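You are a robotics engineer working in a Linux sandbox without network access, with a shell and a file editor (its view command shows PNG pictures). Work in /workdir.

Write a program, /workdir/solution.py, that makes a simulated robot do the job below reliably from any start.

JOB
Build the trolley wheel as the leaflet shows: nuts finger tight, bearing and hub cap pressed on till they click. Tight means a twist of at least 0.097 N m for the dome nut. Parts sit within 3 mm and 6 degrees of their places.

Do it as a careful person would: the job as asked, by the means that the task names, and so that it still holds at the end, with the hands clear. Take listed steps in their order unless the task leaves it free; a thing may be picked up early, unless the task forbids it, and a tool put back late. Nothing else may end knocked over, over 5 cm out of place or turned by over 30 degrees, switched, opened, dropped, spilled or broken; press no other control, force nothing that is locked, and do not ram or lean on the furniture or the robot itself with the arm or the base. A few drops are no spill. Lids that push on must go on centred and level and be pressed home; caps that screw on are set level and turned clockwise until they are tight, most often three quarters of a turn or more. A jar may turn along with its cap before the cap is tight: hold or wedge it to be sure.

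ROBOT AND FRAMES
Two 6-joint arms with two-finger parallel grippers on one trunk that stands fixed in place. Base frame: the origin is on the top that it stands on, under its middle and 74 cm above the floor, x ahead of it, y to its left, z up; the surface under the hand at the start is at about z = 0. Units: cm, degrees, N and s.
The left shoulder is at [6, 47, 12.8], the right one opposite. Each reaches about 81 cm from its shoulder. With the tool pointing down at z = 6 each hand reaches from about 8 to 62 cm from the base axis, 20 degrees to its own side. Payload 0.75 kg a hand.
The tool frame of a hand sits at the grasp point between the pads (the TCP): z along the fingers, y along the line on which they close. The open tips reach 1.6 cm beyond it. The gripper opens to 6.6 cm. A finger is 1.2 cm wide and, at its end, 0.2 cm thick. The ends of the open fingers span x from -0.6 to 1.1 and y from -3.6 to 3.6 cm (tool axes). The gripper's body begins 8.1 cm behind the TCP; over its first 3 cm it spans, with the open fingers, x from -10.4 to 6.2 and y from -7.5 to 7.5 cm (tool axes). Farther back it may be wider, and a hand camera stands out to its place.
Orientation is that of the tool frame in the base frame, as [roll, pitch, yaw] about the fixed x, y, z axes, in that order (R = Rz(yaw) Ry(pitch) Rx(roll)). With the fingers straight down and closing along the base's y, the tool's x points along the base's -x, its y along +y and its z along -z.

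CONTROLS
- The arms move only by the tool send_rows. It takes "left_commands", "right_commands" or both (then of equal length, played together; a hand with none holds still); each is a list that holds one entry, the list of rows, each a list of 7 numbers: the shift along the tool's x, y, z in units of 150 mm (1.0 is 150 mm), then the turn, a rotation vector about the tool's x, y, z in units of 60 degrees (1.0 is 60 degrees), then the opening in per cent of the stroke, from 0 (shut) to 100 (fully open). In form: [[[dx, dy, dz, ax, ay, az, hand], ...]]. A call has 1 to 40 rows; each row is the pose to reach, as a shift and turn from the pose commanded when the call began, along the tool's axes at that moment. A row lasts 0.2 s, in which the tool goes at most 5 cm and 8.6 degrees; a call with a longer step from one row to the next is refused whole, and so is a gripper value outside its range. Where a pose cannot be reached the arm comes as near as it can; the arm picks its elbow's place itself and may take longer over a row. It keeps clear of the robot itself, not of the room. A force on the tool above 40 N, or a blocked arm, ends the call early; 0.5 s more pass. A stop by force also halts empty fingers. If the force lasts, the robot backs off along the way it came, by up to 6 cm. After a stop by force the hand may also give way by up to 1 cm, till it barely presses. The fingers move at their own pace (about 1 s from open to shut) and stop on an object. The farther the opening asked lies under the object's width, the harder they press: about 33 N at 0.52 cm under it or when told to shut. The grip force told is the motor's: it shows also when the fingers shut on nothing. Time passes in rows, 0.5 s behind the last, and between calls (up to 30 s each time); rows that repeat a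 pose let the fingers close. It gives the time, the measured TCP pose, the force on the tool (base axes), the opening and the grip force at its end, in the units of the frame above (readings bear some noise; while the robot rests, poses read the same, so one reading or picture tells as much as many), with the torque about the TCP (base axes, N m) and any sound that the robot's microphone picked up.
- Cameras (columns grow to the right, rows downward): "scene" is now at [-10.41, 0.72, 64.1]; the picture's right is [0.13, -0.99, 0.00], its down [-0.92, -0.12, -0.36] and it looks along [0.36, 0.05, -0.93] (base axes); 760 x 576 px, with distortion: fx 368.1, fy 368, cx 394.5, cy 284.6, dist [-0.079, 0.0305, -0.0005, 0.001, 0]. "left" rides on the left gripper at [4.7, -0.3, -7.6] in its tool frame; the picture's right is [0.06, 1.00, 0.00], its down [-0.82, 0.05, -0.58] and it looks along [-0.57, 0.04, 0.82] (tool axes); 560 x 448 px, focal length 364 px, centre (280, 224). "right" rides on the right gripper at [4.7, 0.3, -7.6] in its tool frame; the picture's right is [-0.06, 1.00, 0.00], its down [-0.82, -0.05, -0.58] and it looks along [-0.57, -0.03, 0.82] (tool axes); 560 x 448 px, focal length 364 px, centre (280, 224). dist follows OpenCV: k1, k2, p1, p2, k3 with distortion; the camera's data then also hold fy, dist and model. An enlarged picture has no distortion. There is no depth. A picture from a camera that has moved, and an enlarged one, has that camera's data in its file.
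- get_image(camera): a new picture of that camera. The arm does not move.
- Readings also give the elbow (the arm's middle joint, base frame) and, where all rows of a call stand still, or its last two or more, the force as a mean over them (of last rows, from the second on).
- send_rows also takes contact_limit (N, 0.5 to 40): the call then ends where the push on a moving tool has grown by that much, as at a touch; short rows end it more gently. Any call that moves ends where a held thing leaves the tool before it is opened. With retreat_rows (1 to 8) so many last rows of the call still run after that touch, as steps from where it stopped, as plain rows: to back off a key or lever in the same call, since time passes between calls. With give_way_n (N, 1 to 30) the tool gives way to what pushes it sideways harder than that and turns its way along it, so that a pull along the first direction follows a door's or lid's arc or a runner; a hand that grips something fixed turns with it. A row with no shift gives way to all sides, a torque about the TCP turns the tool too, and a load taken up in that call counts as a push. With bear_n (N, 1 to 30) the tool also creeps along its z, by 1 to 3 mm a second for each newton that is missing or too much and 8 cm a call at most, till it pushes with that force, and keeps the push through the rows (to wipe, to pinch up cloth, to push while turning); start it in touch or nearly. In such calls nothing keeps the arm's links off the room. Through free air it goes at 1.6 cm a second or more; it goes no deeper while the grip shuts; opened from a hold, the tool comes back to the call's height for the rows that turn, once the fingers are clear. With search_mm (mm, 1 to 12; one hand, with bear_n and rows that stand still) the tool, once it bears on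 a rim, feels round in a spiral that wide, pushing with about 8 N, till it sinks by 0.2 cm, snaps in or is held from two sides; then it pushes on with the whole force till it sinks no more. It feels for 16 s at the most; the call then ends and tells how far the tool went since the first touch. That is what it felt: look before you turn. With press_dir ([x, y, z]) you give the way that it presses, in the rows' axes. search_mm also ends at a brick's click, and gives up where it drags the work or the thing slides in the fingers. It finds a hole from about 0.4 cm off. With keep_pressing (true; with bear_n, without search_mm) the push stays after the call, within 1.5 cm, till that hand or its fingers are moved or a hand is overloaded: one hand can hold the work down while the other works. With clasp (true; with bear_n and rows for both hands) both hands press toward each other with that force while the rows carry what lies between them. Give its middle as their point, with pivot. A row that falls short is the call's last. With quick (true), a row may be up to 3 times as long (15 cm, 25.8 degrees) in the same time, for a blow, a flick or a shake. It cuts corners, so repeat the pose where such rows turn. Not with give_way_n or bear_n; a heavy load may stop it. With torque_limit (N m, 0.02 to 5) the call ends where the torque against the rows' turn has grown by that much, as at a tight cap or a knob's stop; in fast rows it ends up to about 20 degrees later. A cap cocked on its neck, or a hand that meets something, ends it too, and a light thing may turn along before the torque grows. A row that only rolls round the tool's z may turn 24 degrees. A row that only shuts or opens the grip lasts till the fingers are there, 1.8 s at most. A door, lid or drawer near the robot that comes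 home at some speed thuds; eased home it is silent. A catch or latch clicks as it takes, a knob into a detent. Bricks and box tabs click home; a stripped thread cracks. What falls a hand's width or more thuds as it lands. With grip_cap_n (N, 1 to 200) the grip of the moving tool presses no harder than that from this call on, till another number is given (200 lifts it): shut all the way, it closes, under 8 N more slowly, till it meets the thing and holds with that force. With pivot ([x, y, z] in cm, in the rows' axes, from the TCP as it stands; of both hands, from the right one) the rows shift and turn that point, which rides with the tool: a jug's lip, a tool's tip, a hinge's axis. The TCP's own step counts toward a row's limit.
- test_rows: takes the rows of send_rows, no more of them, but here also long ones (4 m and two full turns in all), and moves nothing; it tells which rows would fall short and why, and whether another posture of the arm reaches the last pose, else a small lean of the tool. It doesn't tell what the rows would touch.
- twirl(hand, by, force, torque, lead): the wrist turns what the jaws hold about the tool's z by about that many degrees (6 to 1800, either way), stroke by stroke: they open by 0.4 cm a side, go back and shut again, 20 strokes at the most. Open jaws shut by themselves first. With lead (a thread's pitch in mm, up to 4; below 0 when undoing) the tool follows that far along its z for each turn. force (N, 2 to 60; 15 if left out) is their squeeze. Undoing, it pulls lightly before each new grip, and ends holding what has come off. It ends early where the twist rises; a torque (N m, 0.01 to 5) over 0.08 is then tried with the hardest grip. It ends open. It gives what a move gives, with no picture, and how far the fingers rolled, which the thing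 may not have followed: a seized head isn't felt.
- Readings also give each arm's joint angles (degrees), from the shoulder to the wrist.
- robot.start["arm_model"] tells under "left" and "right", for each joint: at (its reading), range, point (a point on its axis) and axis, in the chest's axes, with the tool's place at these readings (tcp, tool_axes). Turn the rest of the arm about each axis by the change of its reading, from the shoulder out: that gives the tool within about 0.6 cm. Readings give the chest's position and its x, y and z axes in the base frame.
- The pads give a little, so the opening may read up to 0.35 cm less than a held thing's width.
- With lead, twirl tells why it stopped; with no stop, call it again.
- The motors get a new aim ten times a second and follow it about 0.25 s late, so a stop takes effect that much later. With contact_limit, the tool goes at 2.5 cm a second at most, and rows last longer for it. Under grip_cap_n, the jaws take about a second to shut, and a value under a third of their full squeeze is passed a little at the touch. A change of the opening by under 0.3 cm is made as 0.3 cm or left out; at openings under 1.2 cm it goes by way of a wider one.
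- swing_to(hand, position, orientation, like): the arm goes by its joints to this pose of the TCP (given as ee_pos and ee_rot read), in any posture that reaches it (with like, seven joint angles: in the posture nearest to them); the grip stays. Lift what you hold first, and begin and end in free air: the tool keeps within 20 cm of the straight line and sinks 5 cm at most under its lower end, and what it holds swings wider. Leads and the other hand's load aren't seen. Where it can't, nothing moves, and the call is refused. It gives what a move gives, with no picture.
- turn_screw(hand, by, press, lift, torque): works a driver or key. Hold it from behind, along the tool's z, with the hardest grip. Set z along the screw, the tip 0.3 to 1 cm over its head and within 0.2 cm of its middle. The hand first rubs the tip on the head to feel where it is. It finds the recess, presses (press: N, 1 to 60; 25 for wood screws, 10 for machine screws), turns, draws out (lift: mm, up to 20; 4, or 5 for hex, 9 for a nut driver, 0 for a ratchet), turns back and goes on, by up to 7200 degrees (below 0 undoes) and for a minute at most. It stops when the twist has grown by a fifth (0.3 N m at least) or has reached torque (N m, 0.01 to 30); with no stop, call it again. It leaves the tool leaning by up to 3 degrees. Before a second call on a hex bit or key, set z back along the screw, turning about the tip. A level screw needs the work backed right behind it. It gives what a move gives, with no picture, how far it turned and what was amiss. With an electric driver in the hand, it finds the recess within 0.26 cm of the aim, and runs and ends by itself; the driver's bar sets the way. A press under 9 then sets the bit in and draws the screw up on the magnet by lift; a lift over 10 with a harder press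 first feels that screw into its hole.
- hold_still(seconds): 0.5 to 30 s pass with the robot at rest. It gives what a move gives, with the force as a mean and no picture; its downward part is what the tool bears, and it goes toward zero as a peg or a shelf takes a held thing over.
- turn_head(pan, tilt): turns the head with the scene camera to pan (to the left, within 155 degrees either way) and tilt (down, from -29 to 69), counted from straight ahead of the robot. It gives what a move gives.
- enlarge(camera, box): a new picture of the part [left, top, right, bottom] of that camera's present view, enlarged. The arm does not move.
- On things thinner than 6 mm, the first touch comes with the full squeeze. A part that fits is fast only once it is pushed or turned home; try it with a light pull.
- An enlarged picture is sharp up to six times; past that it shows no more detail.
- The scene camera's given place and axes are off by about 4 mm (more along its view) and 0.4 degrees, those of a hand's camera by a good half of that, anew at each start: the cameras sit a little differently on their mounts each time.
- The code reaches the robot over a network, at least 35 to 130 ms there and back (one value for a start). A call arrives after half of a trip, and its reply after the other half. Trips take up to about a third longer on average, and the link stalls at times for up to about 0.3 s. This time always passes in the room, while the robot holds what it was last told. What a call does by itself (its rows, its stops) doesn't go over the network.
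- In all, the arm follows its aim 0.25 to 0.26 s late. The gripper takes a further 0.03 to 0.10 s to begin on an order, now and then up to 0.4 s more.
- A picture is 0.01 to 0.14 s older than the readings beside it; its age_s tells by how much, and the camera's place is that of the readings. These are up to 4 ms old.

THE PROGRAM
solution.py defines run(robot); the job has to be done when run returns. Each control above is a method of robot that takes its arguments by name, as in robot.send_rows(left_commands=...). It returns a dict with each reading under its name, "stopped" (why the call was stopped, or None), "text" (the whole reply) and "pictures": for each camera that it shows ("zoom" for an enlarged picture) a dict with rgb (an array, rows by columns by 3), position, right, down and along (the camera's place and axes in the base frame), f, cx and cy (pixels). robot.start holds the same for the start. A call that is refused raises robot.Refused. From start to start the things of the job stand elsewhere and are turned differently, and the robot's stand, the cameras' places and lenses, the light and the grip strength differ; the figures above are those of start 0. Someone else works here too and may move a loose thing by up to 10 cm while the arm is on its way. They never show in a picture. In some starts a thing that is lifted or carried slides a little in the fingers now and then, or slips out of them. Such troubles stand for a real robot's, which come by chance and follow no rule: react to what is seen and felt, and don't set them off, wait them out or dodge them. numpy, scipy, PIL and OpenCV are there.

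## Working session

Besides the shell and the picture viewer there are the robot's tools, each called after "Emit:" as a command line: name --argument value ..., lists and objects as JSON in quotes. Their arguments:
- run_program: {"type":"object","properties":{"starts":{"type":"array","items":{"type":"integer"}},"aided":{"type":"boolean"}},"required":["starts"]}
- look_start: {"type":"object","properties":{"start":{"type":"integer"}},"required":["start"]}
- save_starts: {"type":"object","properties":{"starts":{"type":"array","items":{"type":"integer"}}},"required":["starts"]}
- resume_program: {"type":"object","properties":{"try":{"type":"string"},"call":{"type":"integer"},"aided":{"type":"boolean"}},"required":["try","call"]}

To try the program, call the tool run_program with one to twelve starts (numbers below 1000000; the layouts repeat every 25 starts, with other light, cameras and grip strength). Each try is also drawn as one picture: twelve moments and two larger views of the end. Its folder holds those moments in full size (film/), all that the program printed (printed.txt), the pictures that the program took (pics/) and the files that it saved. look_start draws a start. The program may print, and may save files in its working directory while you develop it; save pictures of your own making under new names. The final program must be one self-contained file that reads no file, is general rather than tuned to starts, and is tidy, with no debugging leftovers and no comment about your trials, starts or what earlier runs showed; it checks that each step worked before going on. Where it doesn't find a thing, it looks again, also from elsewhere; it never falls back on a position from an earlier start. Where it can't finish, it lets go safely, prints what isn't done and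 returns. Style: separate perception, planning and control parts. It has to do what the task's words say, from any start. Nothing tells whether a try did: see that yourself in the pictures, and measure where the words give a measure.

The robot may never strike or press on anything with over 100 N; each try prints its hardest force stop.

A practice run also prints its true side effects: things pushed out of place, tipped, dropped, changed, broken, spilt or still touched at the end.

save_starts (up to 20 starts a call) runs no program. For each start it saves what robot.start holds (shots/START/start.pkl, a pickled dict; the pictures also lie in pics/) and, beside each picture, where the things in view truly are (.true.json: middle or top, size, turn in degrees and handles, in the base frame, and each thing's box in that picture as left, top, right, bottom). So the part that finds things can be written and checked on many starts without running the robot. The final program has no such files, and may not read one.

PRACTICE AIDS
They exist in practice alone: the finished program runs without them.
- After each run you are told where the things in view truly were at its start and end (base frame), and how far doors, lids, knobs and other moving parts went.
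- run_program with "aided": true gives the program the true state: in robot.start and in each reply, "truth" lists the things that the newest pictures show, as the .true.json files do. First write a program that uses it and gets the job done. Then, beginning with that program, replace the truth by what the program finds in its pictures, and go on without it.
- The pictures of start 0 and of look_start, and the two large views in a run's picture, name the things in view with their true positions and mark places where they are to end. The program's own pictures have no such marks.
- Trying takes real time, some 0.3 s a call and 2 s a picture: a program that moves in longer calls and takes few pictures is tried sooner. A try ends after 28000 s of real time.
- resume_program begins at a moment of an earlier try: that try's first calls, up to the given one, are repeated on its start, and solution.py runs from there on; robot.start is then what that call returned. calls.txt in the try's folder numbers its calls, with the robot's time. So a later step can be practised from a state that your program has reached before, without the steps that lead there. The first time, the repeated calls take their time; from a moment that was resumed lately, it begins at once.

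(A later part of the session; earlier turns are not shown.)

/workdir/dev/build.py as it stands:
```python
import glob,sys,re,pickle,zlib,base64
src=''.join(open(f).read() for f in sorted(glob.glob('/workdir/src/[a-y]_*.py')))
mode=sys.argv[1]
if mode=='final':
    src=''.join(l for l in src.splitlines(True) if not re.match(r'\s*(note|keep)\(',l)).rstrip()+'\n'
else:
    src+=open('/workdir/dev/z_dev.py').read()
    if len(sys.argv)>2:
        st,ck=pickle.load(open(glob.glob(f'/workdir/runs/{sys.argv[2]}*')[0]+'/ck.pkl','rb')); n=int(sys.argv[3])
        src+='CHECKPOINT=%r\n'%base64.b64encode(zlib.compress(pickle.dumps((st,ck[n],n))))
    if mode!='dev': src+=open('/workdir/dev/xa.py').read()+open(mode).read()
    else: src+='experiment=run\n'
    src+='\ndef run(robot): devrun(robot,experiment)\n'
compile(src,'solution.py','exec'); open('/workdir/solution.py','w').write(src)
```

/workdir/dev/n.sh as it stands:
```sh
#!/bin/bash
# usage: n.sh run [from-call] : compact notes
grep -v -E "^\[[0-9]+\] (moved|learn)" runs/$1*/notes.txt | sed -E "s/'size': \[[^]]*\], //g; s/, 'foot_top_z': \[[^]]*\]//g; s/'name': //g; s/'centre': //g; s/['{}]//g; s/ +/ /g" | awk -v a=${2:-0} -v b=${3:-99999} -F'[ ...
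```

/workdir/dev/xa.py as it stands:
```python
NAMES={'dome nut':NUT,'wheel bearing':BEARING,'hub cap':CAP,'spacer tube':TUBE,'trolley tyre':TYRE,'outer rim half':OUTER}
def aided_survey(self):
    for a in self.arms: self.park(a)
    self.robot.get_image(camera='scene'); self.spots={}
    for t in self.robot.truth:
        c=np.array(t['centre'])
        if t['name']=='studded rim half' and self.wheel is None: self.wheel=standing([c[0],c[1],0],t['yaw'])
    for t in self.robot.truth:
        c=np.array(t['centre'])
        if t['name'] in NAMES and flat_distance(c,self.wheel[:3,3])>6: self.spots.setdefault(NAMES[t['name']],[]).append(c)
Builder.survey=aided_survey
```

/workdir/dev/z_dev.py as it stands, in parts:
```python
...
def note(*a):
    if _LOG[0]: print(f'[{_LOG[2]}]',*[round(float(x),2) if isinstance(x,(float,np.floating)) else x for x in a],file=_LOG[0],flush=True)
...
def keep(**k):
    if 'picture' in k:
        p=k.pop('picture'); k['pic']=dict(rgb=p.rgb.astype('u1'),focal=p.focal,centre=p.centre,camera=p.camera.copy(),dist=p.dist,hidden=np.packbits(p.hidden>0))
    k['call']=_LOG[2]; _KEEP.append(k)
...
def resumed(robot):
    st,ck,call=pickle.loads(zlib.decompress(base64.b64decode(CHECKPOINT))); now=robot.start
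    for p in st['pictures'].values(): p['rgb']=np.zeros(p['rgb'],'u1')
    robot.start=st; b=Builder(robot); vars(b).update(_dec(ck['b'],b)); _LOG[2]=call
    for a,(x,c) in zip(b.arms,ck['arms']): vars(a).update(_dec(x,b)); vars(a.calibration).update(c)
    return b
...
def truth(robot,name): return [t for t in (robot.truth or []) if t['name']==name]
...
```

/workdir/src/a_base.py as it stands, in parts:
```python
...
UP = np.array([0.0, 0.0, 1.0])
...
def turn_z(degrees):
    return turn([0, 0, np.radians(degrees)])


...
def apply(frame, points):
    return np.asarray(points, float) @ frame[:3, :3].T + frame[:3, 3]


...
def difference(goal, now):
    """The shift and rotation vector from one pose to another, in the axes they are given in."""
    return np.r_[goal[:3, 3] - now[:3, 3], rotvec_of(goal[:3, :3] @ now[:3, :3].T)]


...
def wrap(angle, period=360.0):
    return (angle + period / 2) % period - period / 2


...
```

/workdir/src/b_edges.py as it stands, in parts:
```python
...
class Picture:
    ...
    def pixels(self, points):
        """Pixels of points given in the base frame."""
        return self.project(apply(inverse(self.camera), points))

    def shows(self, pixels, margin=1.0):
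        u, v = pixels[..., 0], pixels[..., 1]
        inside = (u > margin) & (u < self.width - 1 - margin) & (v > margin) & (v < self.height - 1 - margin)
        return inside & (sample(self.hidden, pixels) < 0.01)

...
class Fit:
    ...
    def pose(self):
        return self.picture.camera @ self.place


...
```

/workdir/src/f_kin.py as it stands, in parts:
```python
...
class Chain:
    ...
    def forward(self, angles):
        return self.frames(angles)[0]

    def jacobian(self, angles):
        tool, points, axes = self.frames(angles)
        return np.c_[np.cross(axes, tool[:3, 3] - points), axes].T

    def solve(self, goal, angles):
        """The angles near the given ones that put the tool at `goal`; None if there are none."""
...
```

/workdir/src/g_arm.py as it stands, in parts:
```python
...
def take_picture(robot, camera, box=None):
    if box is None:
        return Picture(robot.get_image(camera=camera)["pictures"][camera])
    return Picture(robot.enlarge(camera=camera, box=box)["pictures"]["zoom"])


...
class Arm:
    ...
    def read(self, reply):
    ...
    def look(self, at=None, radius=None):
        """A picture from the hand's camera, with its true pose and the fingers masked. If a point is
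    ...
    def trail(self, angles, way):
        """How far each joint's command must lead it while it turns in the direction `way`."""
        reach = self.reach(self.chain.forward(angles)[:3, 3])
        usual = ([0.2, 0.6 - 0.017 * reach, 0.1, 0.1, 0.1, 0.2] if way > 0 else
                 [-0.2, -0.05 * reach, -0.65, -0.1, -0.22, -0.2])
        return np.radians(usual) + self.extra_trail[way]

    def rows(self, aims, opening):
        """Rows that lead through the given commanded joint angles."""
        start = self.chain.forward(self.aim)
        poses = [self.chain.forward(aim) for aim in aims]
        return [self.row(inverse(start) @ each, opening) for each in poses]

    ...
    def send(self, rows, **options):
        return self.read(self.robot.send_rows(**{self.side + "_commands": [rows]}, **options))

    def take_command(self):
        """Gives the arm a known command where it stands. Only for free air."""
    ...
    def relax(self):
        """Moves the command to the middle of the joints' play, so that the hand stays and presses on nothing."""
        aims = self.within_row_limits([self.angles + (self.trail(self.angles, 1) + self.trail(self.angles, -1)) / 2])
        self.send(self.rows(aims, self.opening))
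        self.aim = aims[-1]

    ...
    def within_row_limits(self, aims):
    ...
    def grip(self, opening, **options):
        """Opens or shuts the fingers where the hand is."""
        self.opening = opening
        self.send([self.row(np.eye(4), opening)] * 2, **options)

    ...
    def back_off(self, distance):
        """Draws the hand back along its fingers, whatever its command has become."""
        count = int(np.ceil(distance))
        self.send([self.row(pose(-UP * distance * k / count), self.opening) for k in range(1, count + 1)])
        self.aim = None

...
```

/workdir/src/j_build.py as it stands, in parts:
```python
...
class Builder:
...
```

View /tmp/m.png

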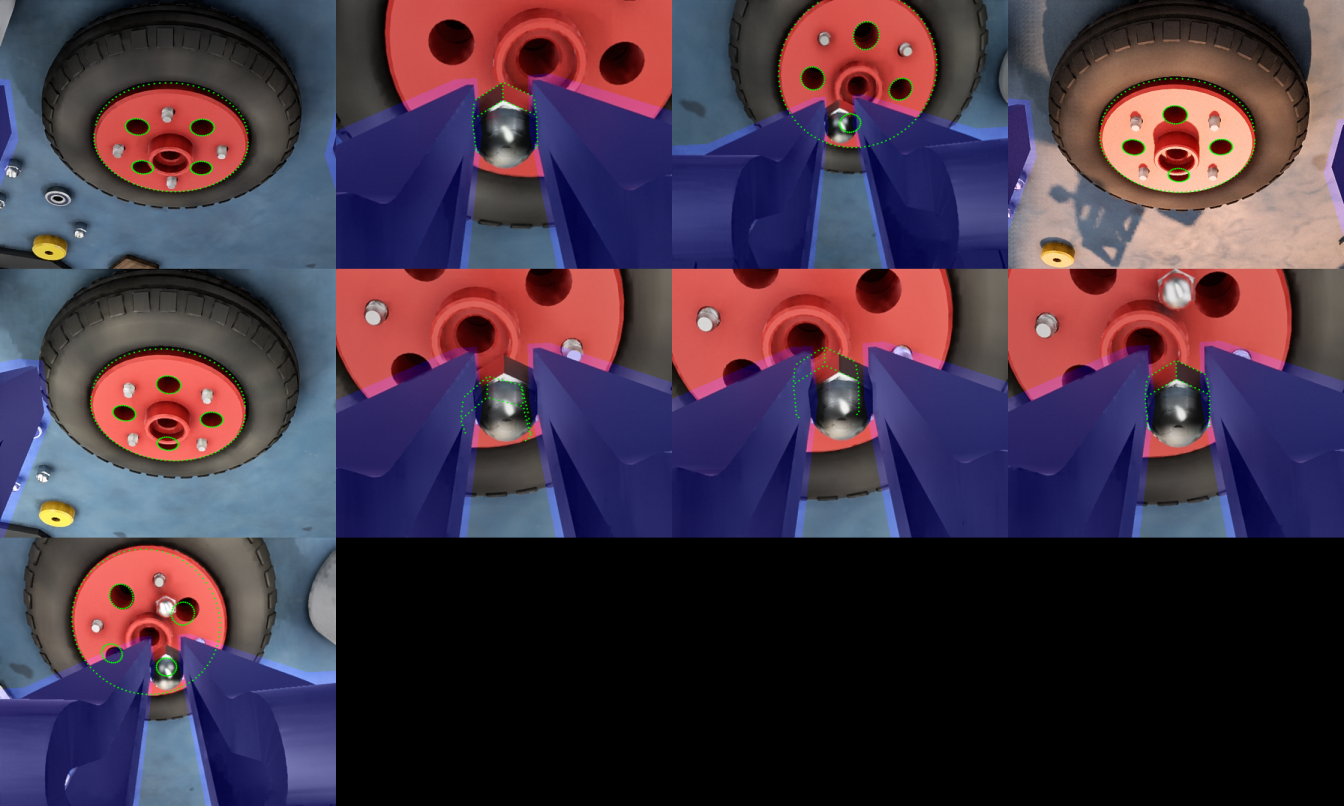

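```bash
cd /workdir && W=330 dev/n.sh 015
```

```text
[182] fwd [-0. -0. -0.05] [ 0.48 0.69 -179.4 ] w 1.22 F [-1.5, -4.1, 0.7] T 0.11 [([18.7, -9.9, 6.1], 75.0, 0), ([17.6, -6.2, 3.0], -73.0, 0)] 148.0
[185] shut [ 0.03 -0.02 -0.04] [-0.07 -0.13 -0.01] w 1.22 F [-0.3, -2.2, -0.3] T -0.05 [([18.7, -10.0, 6.1], 75.0, 0), ([17.6, -6.2, 3.0], -73.0, 0)] 148.0
[187] pressed [ 0.14 0.17 -0.05] [ 0.67 -0.27 0.03] w 1.22 F [0.7, 1.4, 10.9] T -0.11 [([18.8, -9.8, 6.1], 75.0, 0), ([17.6, -6.1, 3.0], -72.0, 0)] 147.0
[188] TEXT send_rows torque_limit: 0.05, bear_n: 8 [stopped in row 11 (right hand): the torque grew by the amount asked; the commanded pose is now the measured one]
[189] lim [ 0.15 0.18 -0.09] [ 1.03 0.09 -39.32] w 1.22 F [0.6, 1.2, 2.0] T -0.11 [([18.8, -9.8, 6.1], 35.0, 0), ([17.6, -6.0, 3.0], -72.0, 0)] 107.0
[190] back [ 0.13 0.17 -0.07] [ 0.81 0.01 -35.24] w 1.22 F [0.9, 3.8, 1.5] T -0.15 [([18.8, -9.8, 6.1], 39.0, 0), ([17.6, -6.0, 3.0], -72.0, 0)] 111.0
[191] TEXT send_rows torque_limit: 0.1, bear_n: 8 [stopped in row 6 (right hand): the torque grew by the amount asked; the commanded pose is now the measured one]
[191] lim [ 0.19 0.35 -0.08] [ 1.62 -0.01 -39.04] w 1.22 F [0.9, 1.9, 6.0] T -0.06 [([18.9, -9.6, 6.0], 36.0, 0), ([17.8, -5.8, 3.0], -73.0, 0)] 109.0
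[192] back [ 0.19 0.35 -0.08] [ 1.62 -0.03 -35.24] w 1.22 F [0.4, 0.7, 0.9] T -0.13 [([18.9, -9.6, 6.1], 39.0, 0), ([17.8, -5.8, 3.0], -73.0, 0)] 112.0
[193] TEXT send_rows torque_limit: 0.1, bear_n: 8 [stopped in row 7 (right hand): the torque grew by the amount asked; the commanded pose is now the measured one]
[193] lim [ 0.22 0.58 -0.12] [ 2.4 -0.02 -39.75] w 1.22 F [-0.4, 1.3, 5.3] T -0.07 [([19.0, -9.3, 6.0], 35.0, 0), ([17.9, -5.5, 3.0], -74.0, 0)] 109.0
[194] back [ 0.23 0.58 -0.12] [ 2.37 -0.13 -36.15] w 1.22 F [-0.9, -3.3, 0.5] T -0.11 [([19.0, -9.3, 6.1], 38.0, 0), ([17.9, -5.5, 3.0], -74.0, 0)] 112.0
[195] TEXT send_rows torque_limit: 0.13, bear_n: 8 [stopped in row 11 (right hand): the torque grew by the amount asked; the commanded pose is now the measured one]
[195] lim [ 0.33 0.88 -0.12] [ 3.41 0.07 -44.57] w 1.22 F [0.0, 1.7, 3.7] T -0.06 [([19.1, -9.0, 6.0], 31.0, 0), ([18.1, -5.2, 3.0], -75.0, 0)] 106.0
[196] back [ 0.34 0.87 -0.13] [ 3.39 0.04 -40.56] w 1.22 F [0.1, 4.2, 1.9] T -0.11 [([19.1, -9.0, 6.1], 33.0, 0), ([18.1, -5.2, 3.0], -75.0, 0)] 108.0
[197] TEXT send_rows torque_limit: 0.16, bear_n: 8 [stopped in row 15 (right hand): the torque grew by the amount asked; the commanded pose is now the measured one]
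[197] lim [ 0.4 1.12 -0.16] [ 4.33 0.44 -52.53] w 1.22 F [0.1, 2.1, 4.0] T -0.01 [([19.1, -8.7, 6.0], 25.0, 0), ([18.3, -4.9, 3.0], -77.0, 0)] 102.0
[198] back [ 0.43 1.09 -0.16] [ 4.31 0.23 -48.8 ] w 1.22 F [-0.3, -0.8, 2.6] T -0.12 [([19.1, -8.7, 6.1], 25.0, 0), ([18.3, -4.9, 3.0], -77.0, 0)] 102.0
[199] TEXT send_rows torque_limit: 0.16, bear_n: 8 [stopped in row 11 (right hand): the torque grew by the amount asked; the commanded pose is now the measured one]
[199] lim [ 0.5 1.44 -0.2 ] [ 5.62 0.96 -57.62] w 1.22 F [-0.9, -2.5, 0.1] T -0.04 [([19.2, -8.3, 6.0], 21.0, 0), ([18.5, -4.5, 3.0], -79.0, 0)] 100.0
[200] back [ 0.52 1.42 -0.2 ] [ 5.54 0.73 -53.58] w 1.22 F [0.7, 2.4, 2.6] T -0.03 [([19.2, -8.3, 6.1], 21.0, 0), ([18.5, -4.5, 3.0], -79.0, 0)] 100.0
[201] TEXT send_rows torque_limit: 0.2, bear_n: 8 [stopped in row 13 (right hand): the torque grew by the amount asked; the commanded pose is now the measured one]
[201] lim [ 0.6 1.76 -0.22] [ 6.81 1.42 -63.63] w 1.26 F [-1.2, -2.6, 2.5] T 0.02 [([19.3, -7.9, 6.0], 17.0, 0), ([18.7, -4.1, 3.0], -82.0, 0)] 99.0
[202] back [ 0.64 1.73 -0.22] [ 6.76 1.22 -59.59] w 1.22 F [-0.5, -1.0, 3.2] T -0.05 [([19.3, -7.9, 6.0], 17.0, 0), ([18.7, -4.1, 3.0], -82.0, 0)] 99.0
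[203] TEXT send_rows torque_limit: 0.25, bear_n: 8 [stopped in row 22 (right hand): the held thing left the tool; the commanded pose is now the measured one]
[203] lim [ 0.9 2.02 -0.74] [ 7.84 2.65 -80.41] w 0.0 F [-0.7, -1.9, -1.3] T -0.02 [([19.2, -6.2, 6.0], 15.0, 0), ([18.7, -2.3, 3.0], -82.0, 0)] 97.0
[204] back [ 0.89 2.02 -0.74] [ 7.86 2.31 -76.18] w 0.0 F [-0.1, -0.6, 0.9] T 0.01 [([19.2, -6.2, 6.0], 15.0, 0), ([18.7, -2.3, 3.0], -82.0, 0)] 97.0
[205] lim [ 1.26 2.39 -0.72] [ 8.87 6.31 -114.76] w 0.0 F [-1.3, -5.0, 10.7] T 0.07 [([19.3, -6.0, 6.0], 16.0, 0), ([18.7, -2.2, 3.0], -82.0, 0)] 98.0
[206] back [ 1.24 2.4 -0.71] [ 8.82 6.03 -111.19] w 0.0 F [-1.5, -4.1, 13.0] T -0.04 [([19.3, -6.0, 6.0], 16.0, 0), ([18.7, -2.2, 3.0], -82.0, 0)] 98.0
[207] lim [ 1.42 2.43 -0.73] [ 8.15 9.99 -150.02] w 0.0 F [1.4, -2.3, 12.8] T -0.01 [([19.3, -5.9, 6.0], 16.0, 0), ([18.7, -2.0, 3.0], -81.0, 0)] 97.0
[208] back [ 1.4 2.44 -0.73] [ 8.15 9.72 -146.39] w 0.0 F [1.4, 0.1, 10.3] T -0.02 [([19.3, -5.9, 6.0], 16.0, 0), ([18.7, -2.0, 3.0], -81.0, 0)] 97.0
[209] lim [ 1.52 2.32 -0.81] [ -5.43 -13.06 174.02] w 0.0 F [0.8, -6.8, 13.0] T 0.09 [([19.3, -5.6, 6.0], 16.0, 0), ([18.7, -1.8, 3.0], -81.0, 0)] 97.0
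[210] back [ 1.53 2.36 -0.81] [ -6.09 -13.49 177.76] w 0.0 F [0.0, -4.6, 12.9] T -0.01 [([19.3, -5.6, 6.0], 16.0, 0), ([18.7, -1.8, 3.0], -81.0, 0)] 97.0
[211] lim [ 1.45 2.4 -0.96] [ -1.09 -12. 139.37] w 0.0 F [-0.3, -4.8, 11.3] T 0.08 [([19.4, -5.0, 6.0], 17.0, 0), ([18.8, -1.1, 3.0], -81.0, 0)] 98.0
[212] end [ 1.41 2.4 -0.94] [ -1.14 -11.9 139.31] w 0.0 F [-0.3, -4.8, 11.3] T 0.08 [([19.4, -5.0, 6.0], 17.0, 0), ([18.8, -1.1, 3.0], -81.0, 0)] 98.0
[212] real 272.91 cpu 0.62
```

```bash
cd /workdir
cat > dev/x5.py <<'E'
def state(b,a,tag,t0,pic=True):
    if pic: keep(picture=a.look(apply(a.tool,UP),2.5),tag='nut on')
    n=[t for t in truth(b.robot,'dome nut') if t['centre'][2]>3]; w=truth(b.robot,'studded rim half')
    d=difference(a.tool,t0)
    note(tag,d[:3],np.degrees(d[3:]),'w',a.width,'F',a.reply[a.side+'_force'],'T',a.reply[a.side+'_wrist_torque'][2],[(t['centre'],t['yaw'],t['tilt']) for t in n+w], wrap(n[0]['yaw']-w[0]['yaw']) if n else None)
def jt(a):
    J=a.chain.jacobian(a.angles); return J.T@np.r_[np.array(a.reply[a.side+'_force'])/100,a.reply[a.side+'_wrist_torque']]
def cmd(a,aim,n=4):
    aims=a.within_row_limits([a.aim+(aim-a.aim)*k/2 for k in (1,2)])+[aim]*n; a.send(a.rows(aims,a.opening)); a.aim=aim
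def experiment(robot):
    b=resumed(robot); a=b.arms[1]; a.read(robot.hold_still(seconds=.5)); t0=a.tool
    h=b.arms[0]; h.read(a.reply)
    if h.aim is None: h.take_command()
    h.relax(); base=h.aim.copy()
    for j in range(6):
        out=[]
        for s in (1,-1):
            d=np.zeros(6); d[j]=np.radians(s*[.15,.6,.4,.2,.25,.2][j]); cmd(h,base+d,12); out.append((jt(h),h.aim-h.angles))
        note('kp',j,(out[0][0]-out[1][0]),np.degrees(out[0][1]-out[1][1]),(out[0][0]-out[1][0])[j]/(out[0][1]-out[1][1])[j])
    note('J',a.chain.jacobian(a.angles)[2],np.degrees(a.angles))
    a.grip(2.1); a.back_off(3); a.take_command(); a.relax(); base=a.aim.copy(); h=a
    for j in range(6):
        out=[]
        for s in (1,-1):
            d=np.zeros(6); d[j]=np.radians(s*[.15,.6,.4,.2,.25,.2][j]); cmd(h,base+d,12); out.append((jt(h),h.aim-h.angles))
        note('kp',j,(out[0][0]-out[1][0]),np.degrees(out[0][1]-out[1][1]),(out[0][0]-out[1][0])[j]/(out[0][1]-out[1][1])[j])
E
python3 dev/build.py dev/x5.py 014 180
```

```text
(no output)
```

Emit:
resume_program --try "014_start0" --call 180 --aided true

```text
start 0: the program ran to its end; ended at 394 s after 30 calls; force stops 0; side effects: none; picture: runs/016_start0/film.png
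truly, at the start (base frame, cm): studded rim half middle [14.0, -4.4, 3.0], turned -72.0 degrees; trolley tyre middle [15.8, 26.0, 2.5], turned -75.0 degrees; outer rim half middle [26.3, -23.2, 2.0], turned -21.0 degrees; spacer tube middle [20.7, -36.3, 3.4], turned -108.0 degrees; dome nut middle [5.2, -18.9, 0.9], turned -51.0 degrees; dome nut middle [3.8, -15.4, 0.9], turned -106.0 degrees; dome nut middle [3.8, -25.2, 0.9], turned -83.0 degrees; dome nut middle [12.8, -28.2, 0.9], turned -91.0 degrees; wheel bearing middle [9.8, -22.6, 0.4], turned -104.0 degrees; hub cap middle [9.8, -33.7, 0.7], turned -110.0 degrees; peg block middle [20.7, -36.3, 1.2], turned -108.0 degrees
truly, at the end (base frame, cm): studded rim half middle [17.6, -6.2, 3.0], turned -73.0 degrees; trolley tyre middle [17.6, -6.2, 2.6], turned -53.0 degrees; outer rim half middle [17.6, -6.2, 4.6], turned 17.0 degrees; spacer tube middle [20.7, -36.3, 3.4], turned -108.0 degrees; dome nut middle [5.2, -18.9, 0.9], turned -51.0 degrees; dome nut middle [3.8, -15.4, 0.9], turned -106.0 degrees; dome nut middle [3.8, -25.2, 0.9], turned -83.0 degrees; dome nut middle [18.7, -9.9, 6.1], turned -106.0 degrees; wheel bearing middle [9.8, -22.6, 0.4], turned -104.0 degrees; hub cap middle [9.8, -33.7, 0.7], turned -110.0 degrees; peg block middle [20.7, -36.3, 1.2], turned -108.0 degrees; leaflet middle [49.1, 4.0, 13.3], turned -79.0 degrees
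```

```bash
cd /workdir && W=330 dev/n.sh 016
```

```text
[184] kp 0 [-0.03 0.14 -0.1 -0.06 -0.21 0.01] [ 0.01 -0.01 0.05 -0. -0.05 -0.29] -174.24
[186] kp 1 [ 0.26 -0.56 1.18 0.24 0.98 -0.02] [-0.05 1.2 -0. -0. -0. -0.05] -26.76
[188] kp 2 [-0.32 -1.49 -4.73 -0.2 -1.15 -0.02] [-0.2 0.05 0.53 0.1 0.12 -0.21] -509.67
[190] kp 3 [-0.35 -0.04 -0.68 -0.5 -0.12 0.01] [ 0.15 0.03 -0.08 0.4 0.06 0.14] -70.81
[192] kp 4 [ 0.06 -0.42 -2.08 0.02 -1.13 0.01] [-0.02 -0.02 0.01 -0. 0.5 -0.02] -129.1
[194] kp 5 [-0.15 -0.14 -0.11 -0.08 0.01 0.03] [0. 0. 0. 0. 0. 0.4] 4.42
[194] J [ 0. -39.83 -27.55 -1.05 -0.66 0. ] [ 73.18 12.45 104.06 -3.87 61.53 -121.68]
[200] kp 0 [-0.2 0.38 -0.1 -0.17 -0.23 -0.13] [ 0.18 0.02 0.01 -0. -0.04 -0.12] -63.39
[202] kp 1 [-0.38 -1.78 1.09 -0.19 1.73 0.01] [-0. 1.21 0.08 -0.04 -0.22 0.02] -84.52
[204] kp 2 [ 0.25 -1.61 -4.73 0.17 -2.24 0.06] [ 0.03 0.01 0.18 -0.02 0.47 0.1 ] -1466.61
[206] kp 3 [ 0.34 -0.4 -1.93 -0.18 -0.86 -0.12] [-0.01 -0.02 0.07 0.4 -0.05 -0. ] -25.3
[208] kp 4 [-0. 0.12 -0.32 0.15 -0.7 0.02] [ 0.03 -0.01 0.04 -0.04 0.34 0.05] -118.25
[210] kp 5 [ 0.16 -0.56 -0.29 0.03 0.28 -0.03] [0. 0. 0. 0. 0. 0.4] -3.79
[210] real 159.91 cpu 0.48
```

```bash
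cd /workdir && python3 - <<'E'
s=open('dev/x5.py').read()
s=s[:s.index('def experiment')]+'''
def experiment(robot):
    b=resumed(robot); a=b.arms[1]; a.read(robot.hold_still(seconds=.5)); t0=a.tool; q0=a.angles.copy()
    note('lead',np.degrees(a.aim-a.angles),np.degrees(a.trail(a.angles,1)),np.degrees(a.trail(a.angles,-1)))
    for r in (0.0,0.5,1.0):
        a.relax(); base=a.aim.copy(); q0=a.angles.copy(); t0=a.tool
        for d in (0.7,1.4,2.1,2.8,3.5):
            aims=a.within_row_limits([base+np.radians([0,d,r*d,0,0,0])]); aims+=aims[-1:]*4
            rep=a.send(a.rows(aims,a.opening)); a.aim=aims[-1]
            note(r,d,np.degrees(a.angles-q0),difference(a.tool,t0)[:3],rep['right_force'],rep['stopped'])
            if rep['stopped'] or rep['right_force'][2]>28: break
        if rep['stopped']: a.aim=a.angles
    a.relax(); state(b,a,'end',t0)
'''
open('dev/x5.py','w').write(s)
E
python3 dev/build.py dev/x5.py 014 180
```

```text
(no output)
```

Emit:
resume_program --try "014_start0" --call 180 --aided true

```text
start 0: the program ran to its end; ended at 325 s after 14 calls; force stops 1, the hardest at 42 N; side effects: trolley outer is still touched; trolley nut3 is still touched; picture: runs/017_start0/film.png
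truly, at the start (base frame, cm): studded rim half middle [14.0, -4.4, 3.0], turned -72.0 degrees; trolley tyre middle [15.8, 26.0, 2.5], turned -75.0 degrees; outer rim half middle [26.3, -23.2, 2.0], turned -21.0 degrees; spacer tube middle [20.7, -36.3, 3.4], turned -108.0 degrees; dome nut middle [5.2, -18.9, 0.9], turned -51.0 degrees; dome nut middle [3.8, -15.4, 0.9], turned -106.0 degrees; dome nut middle [3.8, -25.2, 0.9], turned -83.0 degrees; dome nut middle [12.8, -28.2, 0.9], turned -91.0 degrees; wheel bearing middle [9.8, -22.6, 0.4], turned -104.0 degrees; hub cap middle [9.8, -33.7, 0.7], turned -110.0 degrees; peg block middle [20.7, -36.3, 1.2], turned -108.0 degrees
truly, at the end (base frame, cm): studded rim half middle [17.6, -6.1, 3.0], turned -72.0 degrees; trolley tyre middle [17.6, -6.1, 2.6], turned -52.0 degrees; outer rim half middle [17.7, -6.1, 4.6], turned 18.0 degrees; spacer tube middle [20.7, -36.3, 3.4], turned -108.0 degrees; dome nut middle [5.2, -18.9, 0.9], turned -51.0 degrees; dome nut middle [3.8, -15.4, 0.9], turned -106.0 degrees; dome nut middle [3.8, -25.2, 0.9], turned -83.0 degrees; dome nut middle [18.8, -9.8, 6.1], turned -51.0 degrees; wheel bearing middle [9.8, -22.6, 0.4], turned -104.0 degrees; hub cap middle [9.8, -33.7, 0.7], turned -110.0 degrees; peg block middle [20.7, -36.3, 1.2], turned -108.0 degrees; leaflet middle [49.1, 4.0, 13.3], turned -79.0 degrees
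```

```bash
cd /workdir && W=330 dev/n.sh 017
```

```text
[181] lead [ 0.06 -1.32 -0.89 0.17 1.16 119.69] [ 0.21 -0.24 0.14 0.13 0.23 0.24] [-0.03 -2.18 -0.68 -0.09 -0.23 -0.22]
[182] TEXT send_rows [right hand out of reach, approached as far as the arm can: row 8 (row 8: joint 6 at its end (1 is at the shoulder); short by 0.2 cm and 10.0 degrees)]
[183] 0.0 0.7 [ 0.08 0. -0.02 -0.21 0. -0.32] [0.01 0.01 0.01] [0.7, 1.3, 13.3] None
[184] 0.0 1.4 [ 0.58 -0.1 0.17 -1.28 -0.39 0.34] [ 0.01 0.05 -0.01] [-2.6, -9.6, 13.5] None
[185] 0.0 2.1 [ 0.88 -0.08 0.19 -1.88 -0.44 0.93] [-0. 0.07 -0.02] [-1.2, -3.1, 18.8] None
[186] 0.0 2.8 [ 1.03 -0.02 0.31 -2.24 -0.7 1.08] [ 0.01 0.08 -0.11] [-4.0, -9.3, 20.6] None
[187] 0.0 3.5 [ 1.24 0.58 0.31 -2.73 -1.14 1.48] [ 0.04 0.18 -0.52] [-4.7, -6.0, 21.9] None
[188] TEXT send_rows [right hand out of reach, approached as far as the arm can: row 1 (row 1: joint 6 at its end (1 is at the shoulder); short by 0.2 cm and 4.0 degrees)]
[189] 0.5 0.7 [-0.03 -0. 0.29 -0.03 -0.54 -0.36] [ 0.03 0.01 -0.13] [-1.0, -1.7, 25.5] None
[190] 0.5 1.4 [ 0.03 -0. 0.32 -0.14 -0.56 -0.33] [ 0.02 0.01 -0.14] [0.3, 4.4, 33.9] None
[191] TEXT send_rows [right hand out of reach, approached as far as the arm can: row 1 (row 1: joint 6 at its end (1 is at the shoulder); short by 0.6 cm and 2.0 degrees)]
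[192] TEXT send_rows [stopped in row 3 (right hand): the force on the tool passed its limit at 42 N (the readings are from after the stop); the commanded pose is now the measured one]
[192] 1.0 0.7 [ 0.14 -0.04 0.07 -0.35 -0.12 0.04] [0.01 0.01 0. ] [1.4, 3.4, 4.3] stopped in row 3 (right hand): the force on the tool passed its limit at 42 N (the readings are from after the stop); the commanded pose is now the measured one
[194] end [ 0.01 0.06 -0.02] [ 0.11 -0.07 0.21] w 1.26 F [0.7, 1.4, -4.6] T 0.05 [([18.8, -9.8, 6.1], -51.0, 0), ([17.6, -6.1, 3.0], -72.0, 0)] 21.0
[194] real 65.12 cpu 0.4
```

```bash
cd /workdir && python3 - <<'E'
s=open('dev/x5.py').read()
s=s.replace("t0=a.tool; q0=a.angles.copy()\n    note('lead'","t0=a.tool; q0=a.angles.copy()\n    a.aim=a.chain.solve(a.chain.forward(a.aim)@pose(UP*0.625,turn_z(-120)),a.angles)\n    note('lead'")
open('dev/x5.py','w').write(s)
E
python3 dev/build.py dev/x5.py 014 180
```

```text
(no output)
```

Emit:
resume_program --try "014_start0" --call 180 --aided true

```text
start 0: the program ran to its end; ended at 335 s after 21 calls; force stops 1, the hardest at 40 N; side effects: trolley outer is still touched; trolley nut3 is still touched; picture: runs/018_start0/film.png
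truly, at the start (base frame, cm): studded rim half middle [14.0, -4.4, 3.0], turned -72.0 degrees; trolley tyre middle [15.8, 26.0, 2.5], turned -75.0 degrees; outer rim half middle [26.3, -23.2, 2.0], turned -21.0 degrees; spacer tube middle [20.7, -36.3, 3.4], turned -108.0 degrees; dome nut middle [5.2, -18.9, 0.9], turned -51.0 degrees; dome nut middle [3.8, -15.4, 0.9], turned -106.0 degrees; dome nut middle [3.8, -25.2, 0.9], turned -83.0 degrees; dome nut middle [12.8, -28.2, 0.9], turned -91.0 degrees; wheel bearing middle [9.8, -22.6, 0.4], turned -104.0 degrees; hub cap middle [9.8, -33.7, 0.7], turned -110.0 degrees; peg block middle [20.7, -36.3, 1.2], turned -108.0 degrees
truly, at the end (base frame, cm): studded rim half middle [17.6, -6.4, 3.0], turned -74.0 degrees; trolley tyre middle [17.6, -6.4, 2.6], turned -54.0 degrees; outer rim half middle [17.6, -6.4, 4.6], turned 16.0 degrees; spacer tube middle [20.7, -36.3, 3.4], turned -108.0 degrees; dome nut middle [5.2, -18.9, 0.9], turned -51.0 degrees; dome nut middle [3.8, -15.4, 0.9], turned -106.0 degrees; dome nut middle [3.8, -25.2, 0.9], turned -83.0 degrees; dome nut middle [18.6, -10.2, 6.1], turned -107.0 degrees; wheel bearing middle [9.8, -22.6, 0.4], turned -104.0 degrees; hub cap middle [9.8, -33.7, 0.7], turned -110.0 degrees; peg block middle [20.7, -36.3, 1.2], turned -108.0 degrees; leaflet middle [49.1, 4.0, 13.3], turned -79.0 degrees
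```

```bash
cd /workdir && W=330 dev/n.sh 018
```

```text
[181] lead [-0.01 -0.79 -0.33 0.09 0.01 -0.28] [ 0.21 -0.24 0.14 0.13 0.23 0.24] [-0.03 -2.18 -0.68 -0.09 -0.23 -0.22]
[183] 0.0 0.7 [ 0.01 -0. 0.01 -0. -0. 0.01] [-0.01 -0. -0. ] [1.8, 1.5, 2.9] None
[184] 0.0 1.4 [ 0.01 -0. 0.01 -0. -0. 0.01] [-0.01 -0. -0. ] [-1.6, -9.2, 3.7] None
[185] 0.0 2.1 [-0. 0.07 -0.11 0.04 0.17 -0.12] [-0.01 0. 0. ] [-3.2, -12.1, 10.7] None
[186] 0.0 2.8 [ 0.02 0.15 -0.2 -0.02 0.27 -0.08] [-0. 0.01 -0.01] [-3.7, -11.9, 15.8] None
[187] 0.0 3.5 [-0. 0.45 -0.32 -0.04 0.31 -0.18] [ 0.03 0.03 -0.16] [-3.4, -13.3, 18.6] None
[189] 0.5 0.7 [ 0.01 -0. 0.01 -0. -0. 0.01] [-0.01 -0. -0. ] [0.5, 0.6, 3.5] None
[190] 0.5 1.4 [ 0.01 -0. 0.01 -0. -0. 0.01] [-0.01 -0. -0. ] [0.8, 2.0, 11.1] None
[191] 0.5 2.1 [ 0.03 -0. 0.02 -0. -0.02 0.03] [-0.02 -0. -0.01] [0.9, 4.2, 17.6] None
[192] 0.5 2.8 [ 0.04 -0.02 0.05 -0. -0.03 0.04] [-0.03 -0.01 -0.01] [1.9, 5.1, 22.7] None
[193] 0.5 3.5 [ 0.08 0.35 0.29 0.05 -0.36 -0.01] [-0.09 -0.05 -0.38] [1.0, 2.5, 22.5] None
[195] 1.0 0.7 [ 0.01 -0. 0.01 -0. -0. 0.01] [-0.01 -0. 0. ] [1.3, 2.3, 4.5] None
[196] 1.0 1.4 [ 0.04 -0.1 0.17 -0.04 -0.21 0.06] [-0.02 -0.01 -0.01] [2.4, 13.2, 16.7] None
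[197] 1.0 2.1 [ 0.01 -0.19 0.46 0.07 -0.57 -0.01] [-0.04 -0.04 -0.08] [5.1, 16.7, 22.6] None
[198] 1.0 2.8 [ 0.03 -0.22 0.65 0.1 -0.59 0. ] [-0.09 -0.13 -0.15] [4.0, 11.9, 22.0] None
[199] TEXT send_rows [stopped in row 3 (right hand): the force on the tool passed its limit at 40 N (the readings are from after the stop); the commanded pose is now the measured one]
[199] 1.0 3.5 [ 0.09 -0.25 0.83 -0.06 -0.71 0.15] [-0.1 -0.19 -0.21] [0.5, 3.3, 3.7] stopped in row 3 (right hand): the force on the tool passed its limit at 40 N (the readings are from after the stop); the commanded pose is now the measured one
[201] end [-0.07 -0.16 -0.22] [ 0.31 -0.07 0.01] w 1.22 F [1.6, 4.4, -2.6] T 0.0 [([18.6, -10.2, 6.1], -107.0, 0), ([17.6, -6.4, 3.0], -74.0, 0)] -33.0
[201] real 92.18 cpu 0.43
```

```bash
cd /workdir
cat > dev/x6.py <<'E'
def experiment(robot):
    b=Builder(robot); b.survey()
    full=take_picture(robot,'scene'); keep(picture=full,tag='full',truth=robot.truth,sh=[a.shoulder for a in b.arms])
    grid=np.array([(x,y,0.5) for x in range(-6,37,2) for y in range(-46,47,2)],float)
    px=full.pixels(grid); px=px[full.shows(px)]
    size=np.array([full.width,full.height])/5; step=0.8*size
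    lo=px.min(0)
    for cell in np.unique(((px-lo)//step).astype(int),axis=0):
        mid=np.clip(lo+(cell+0.5)*step,size/2,np.array([full.width,full.height])-size/2)
        keep(picture=take_picture(robot,'scene',[int(v) for v in np.r_[mid-size/2,mid+size/2]]),tag='tile')
E
python3 dev/build.py dev/x6.py
```

```text
(no output)
```

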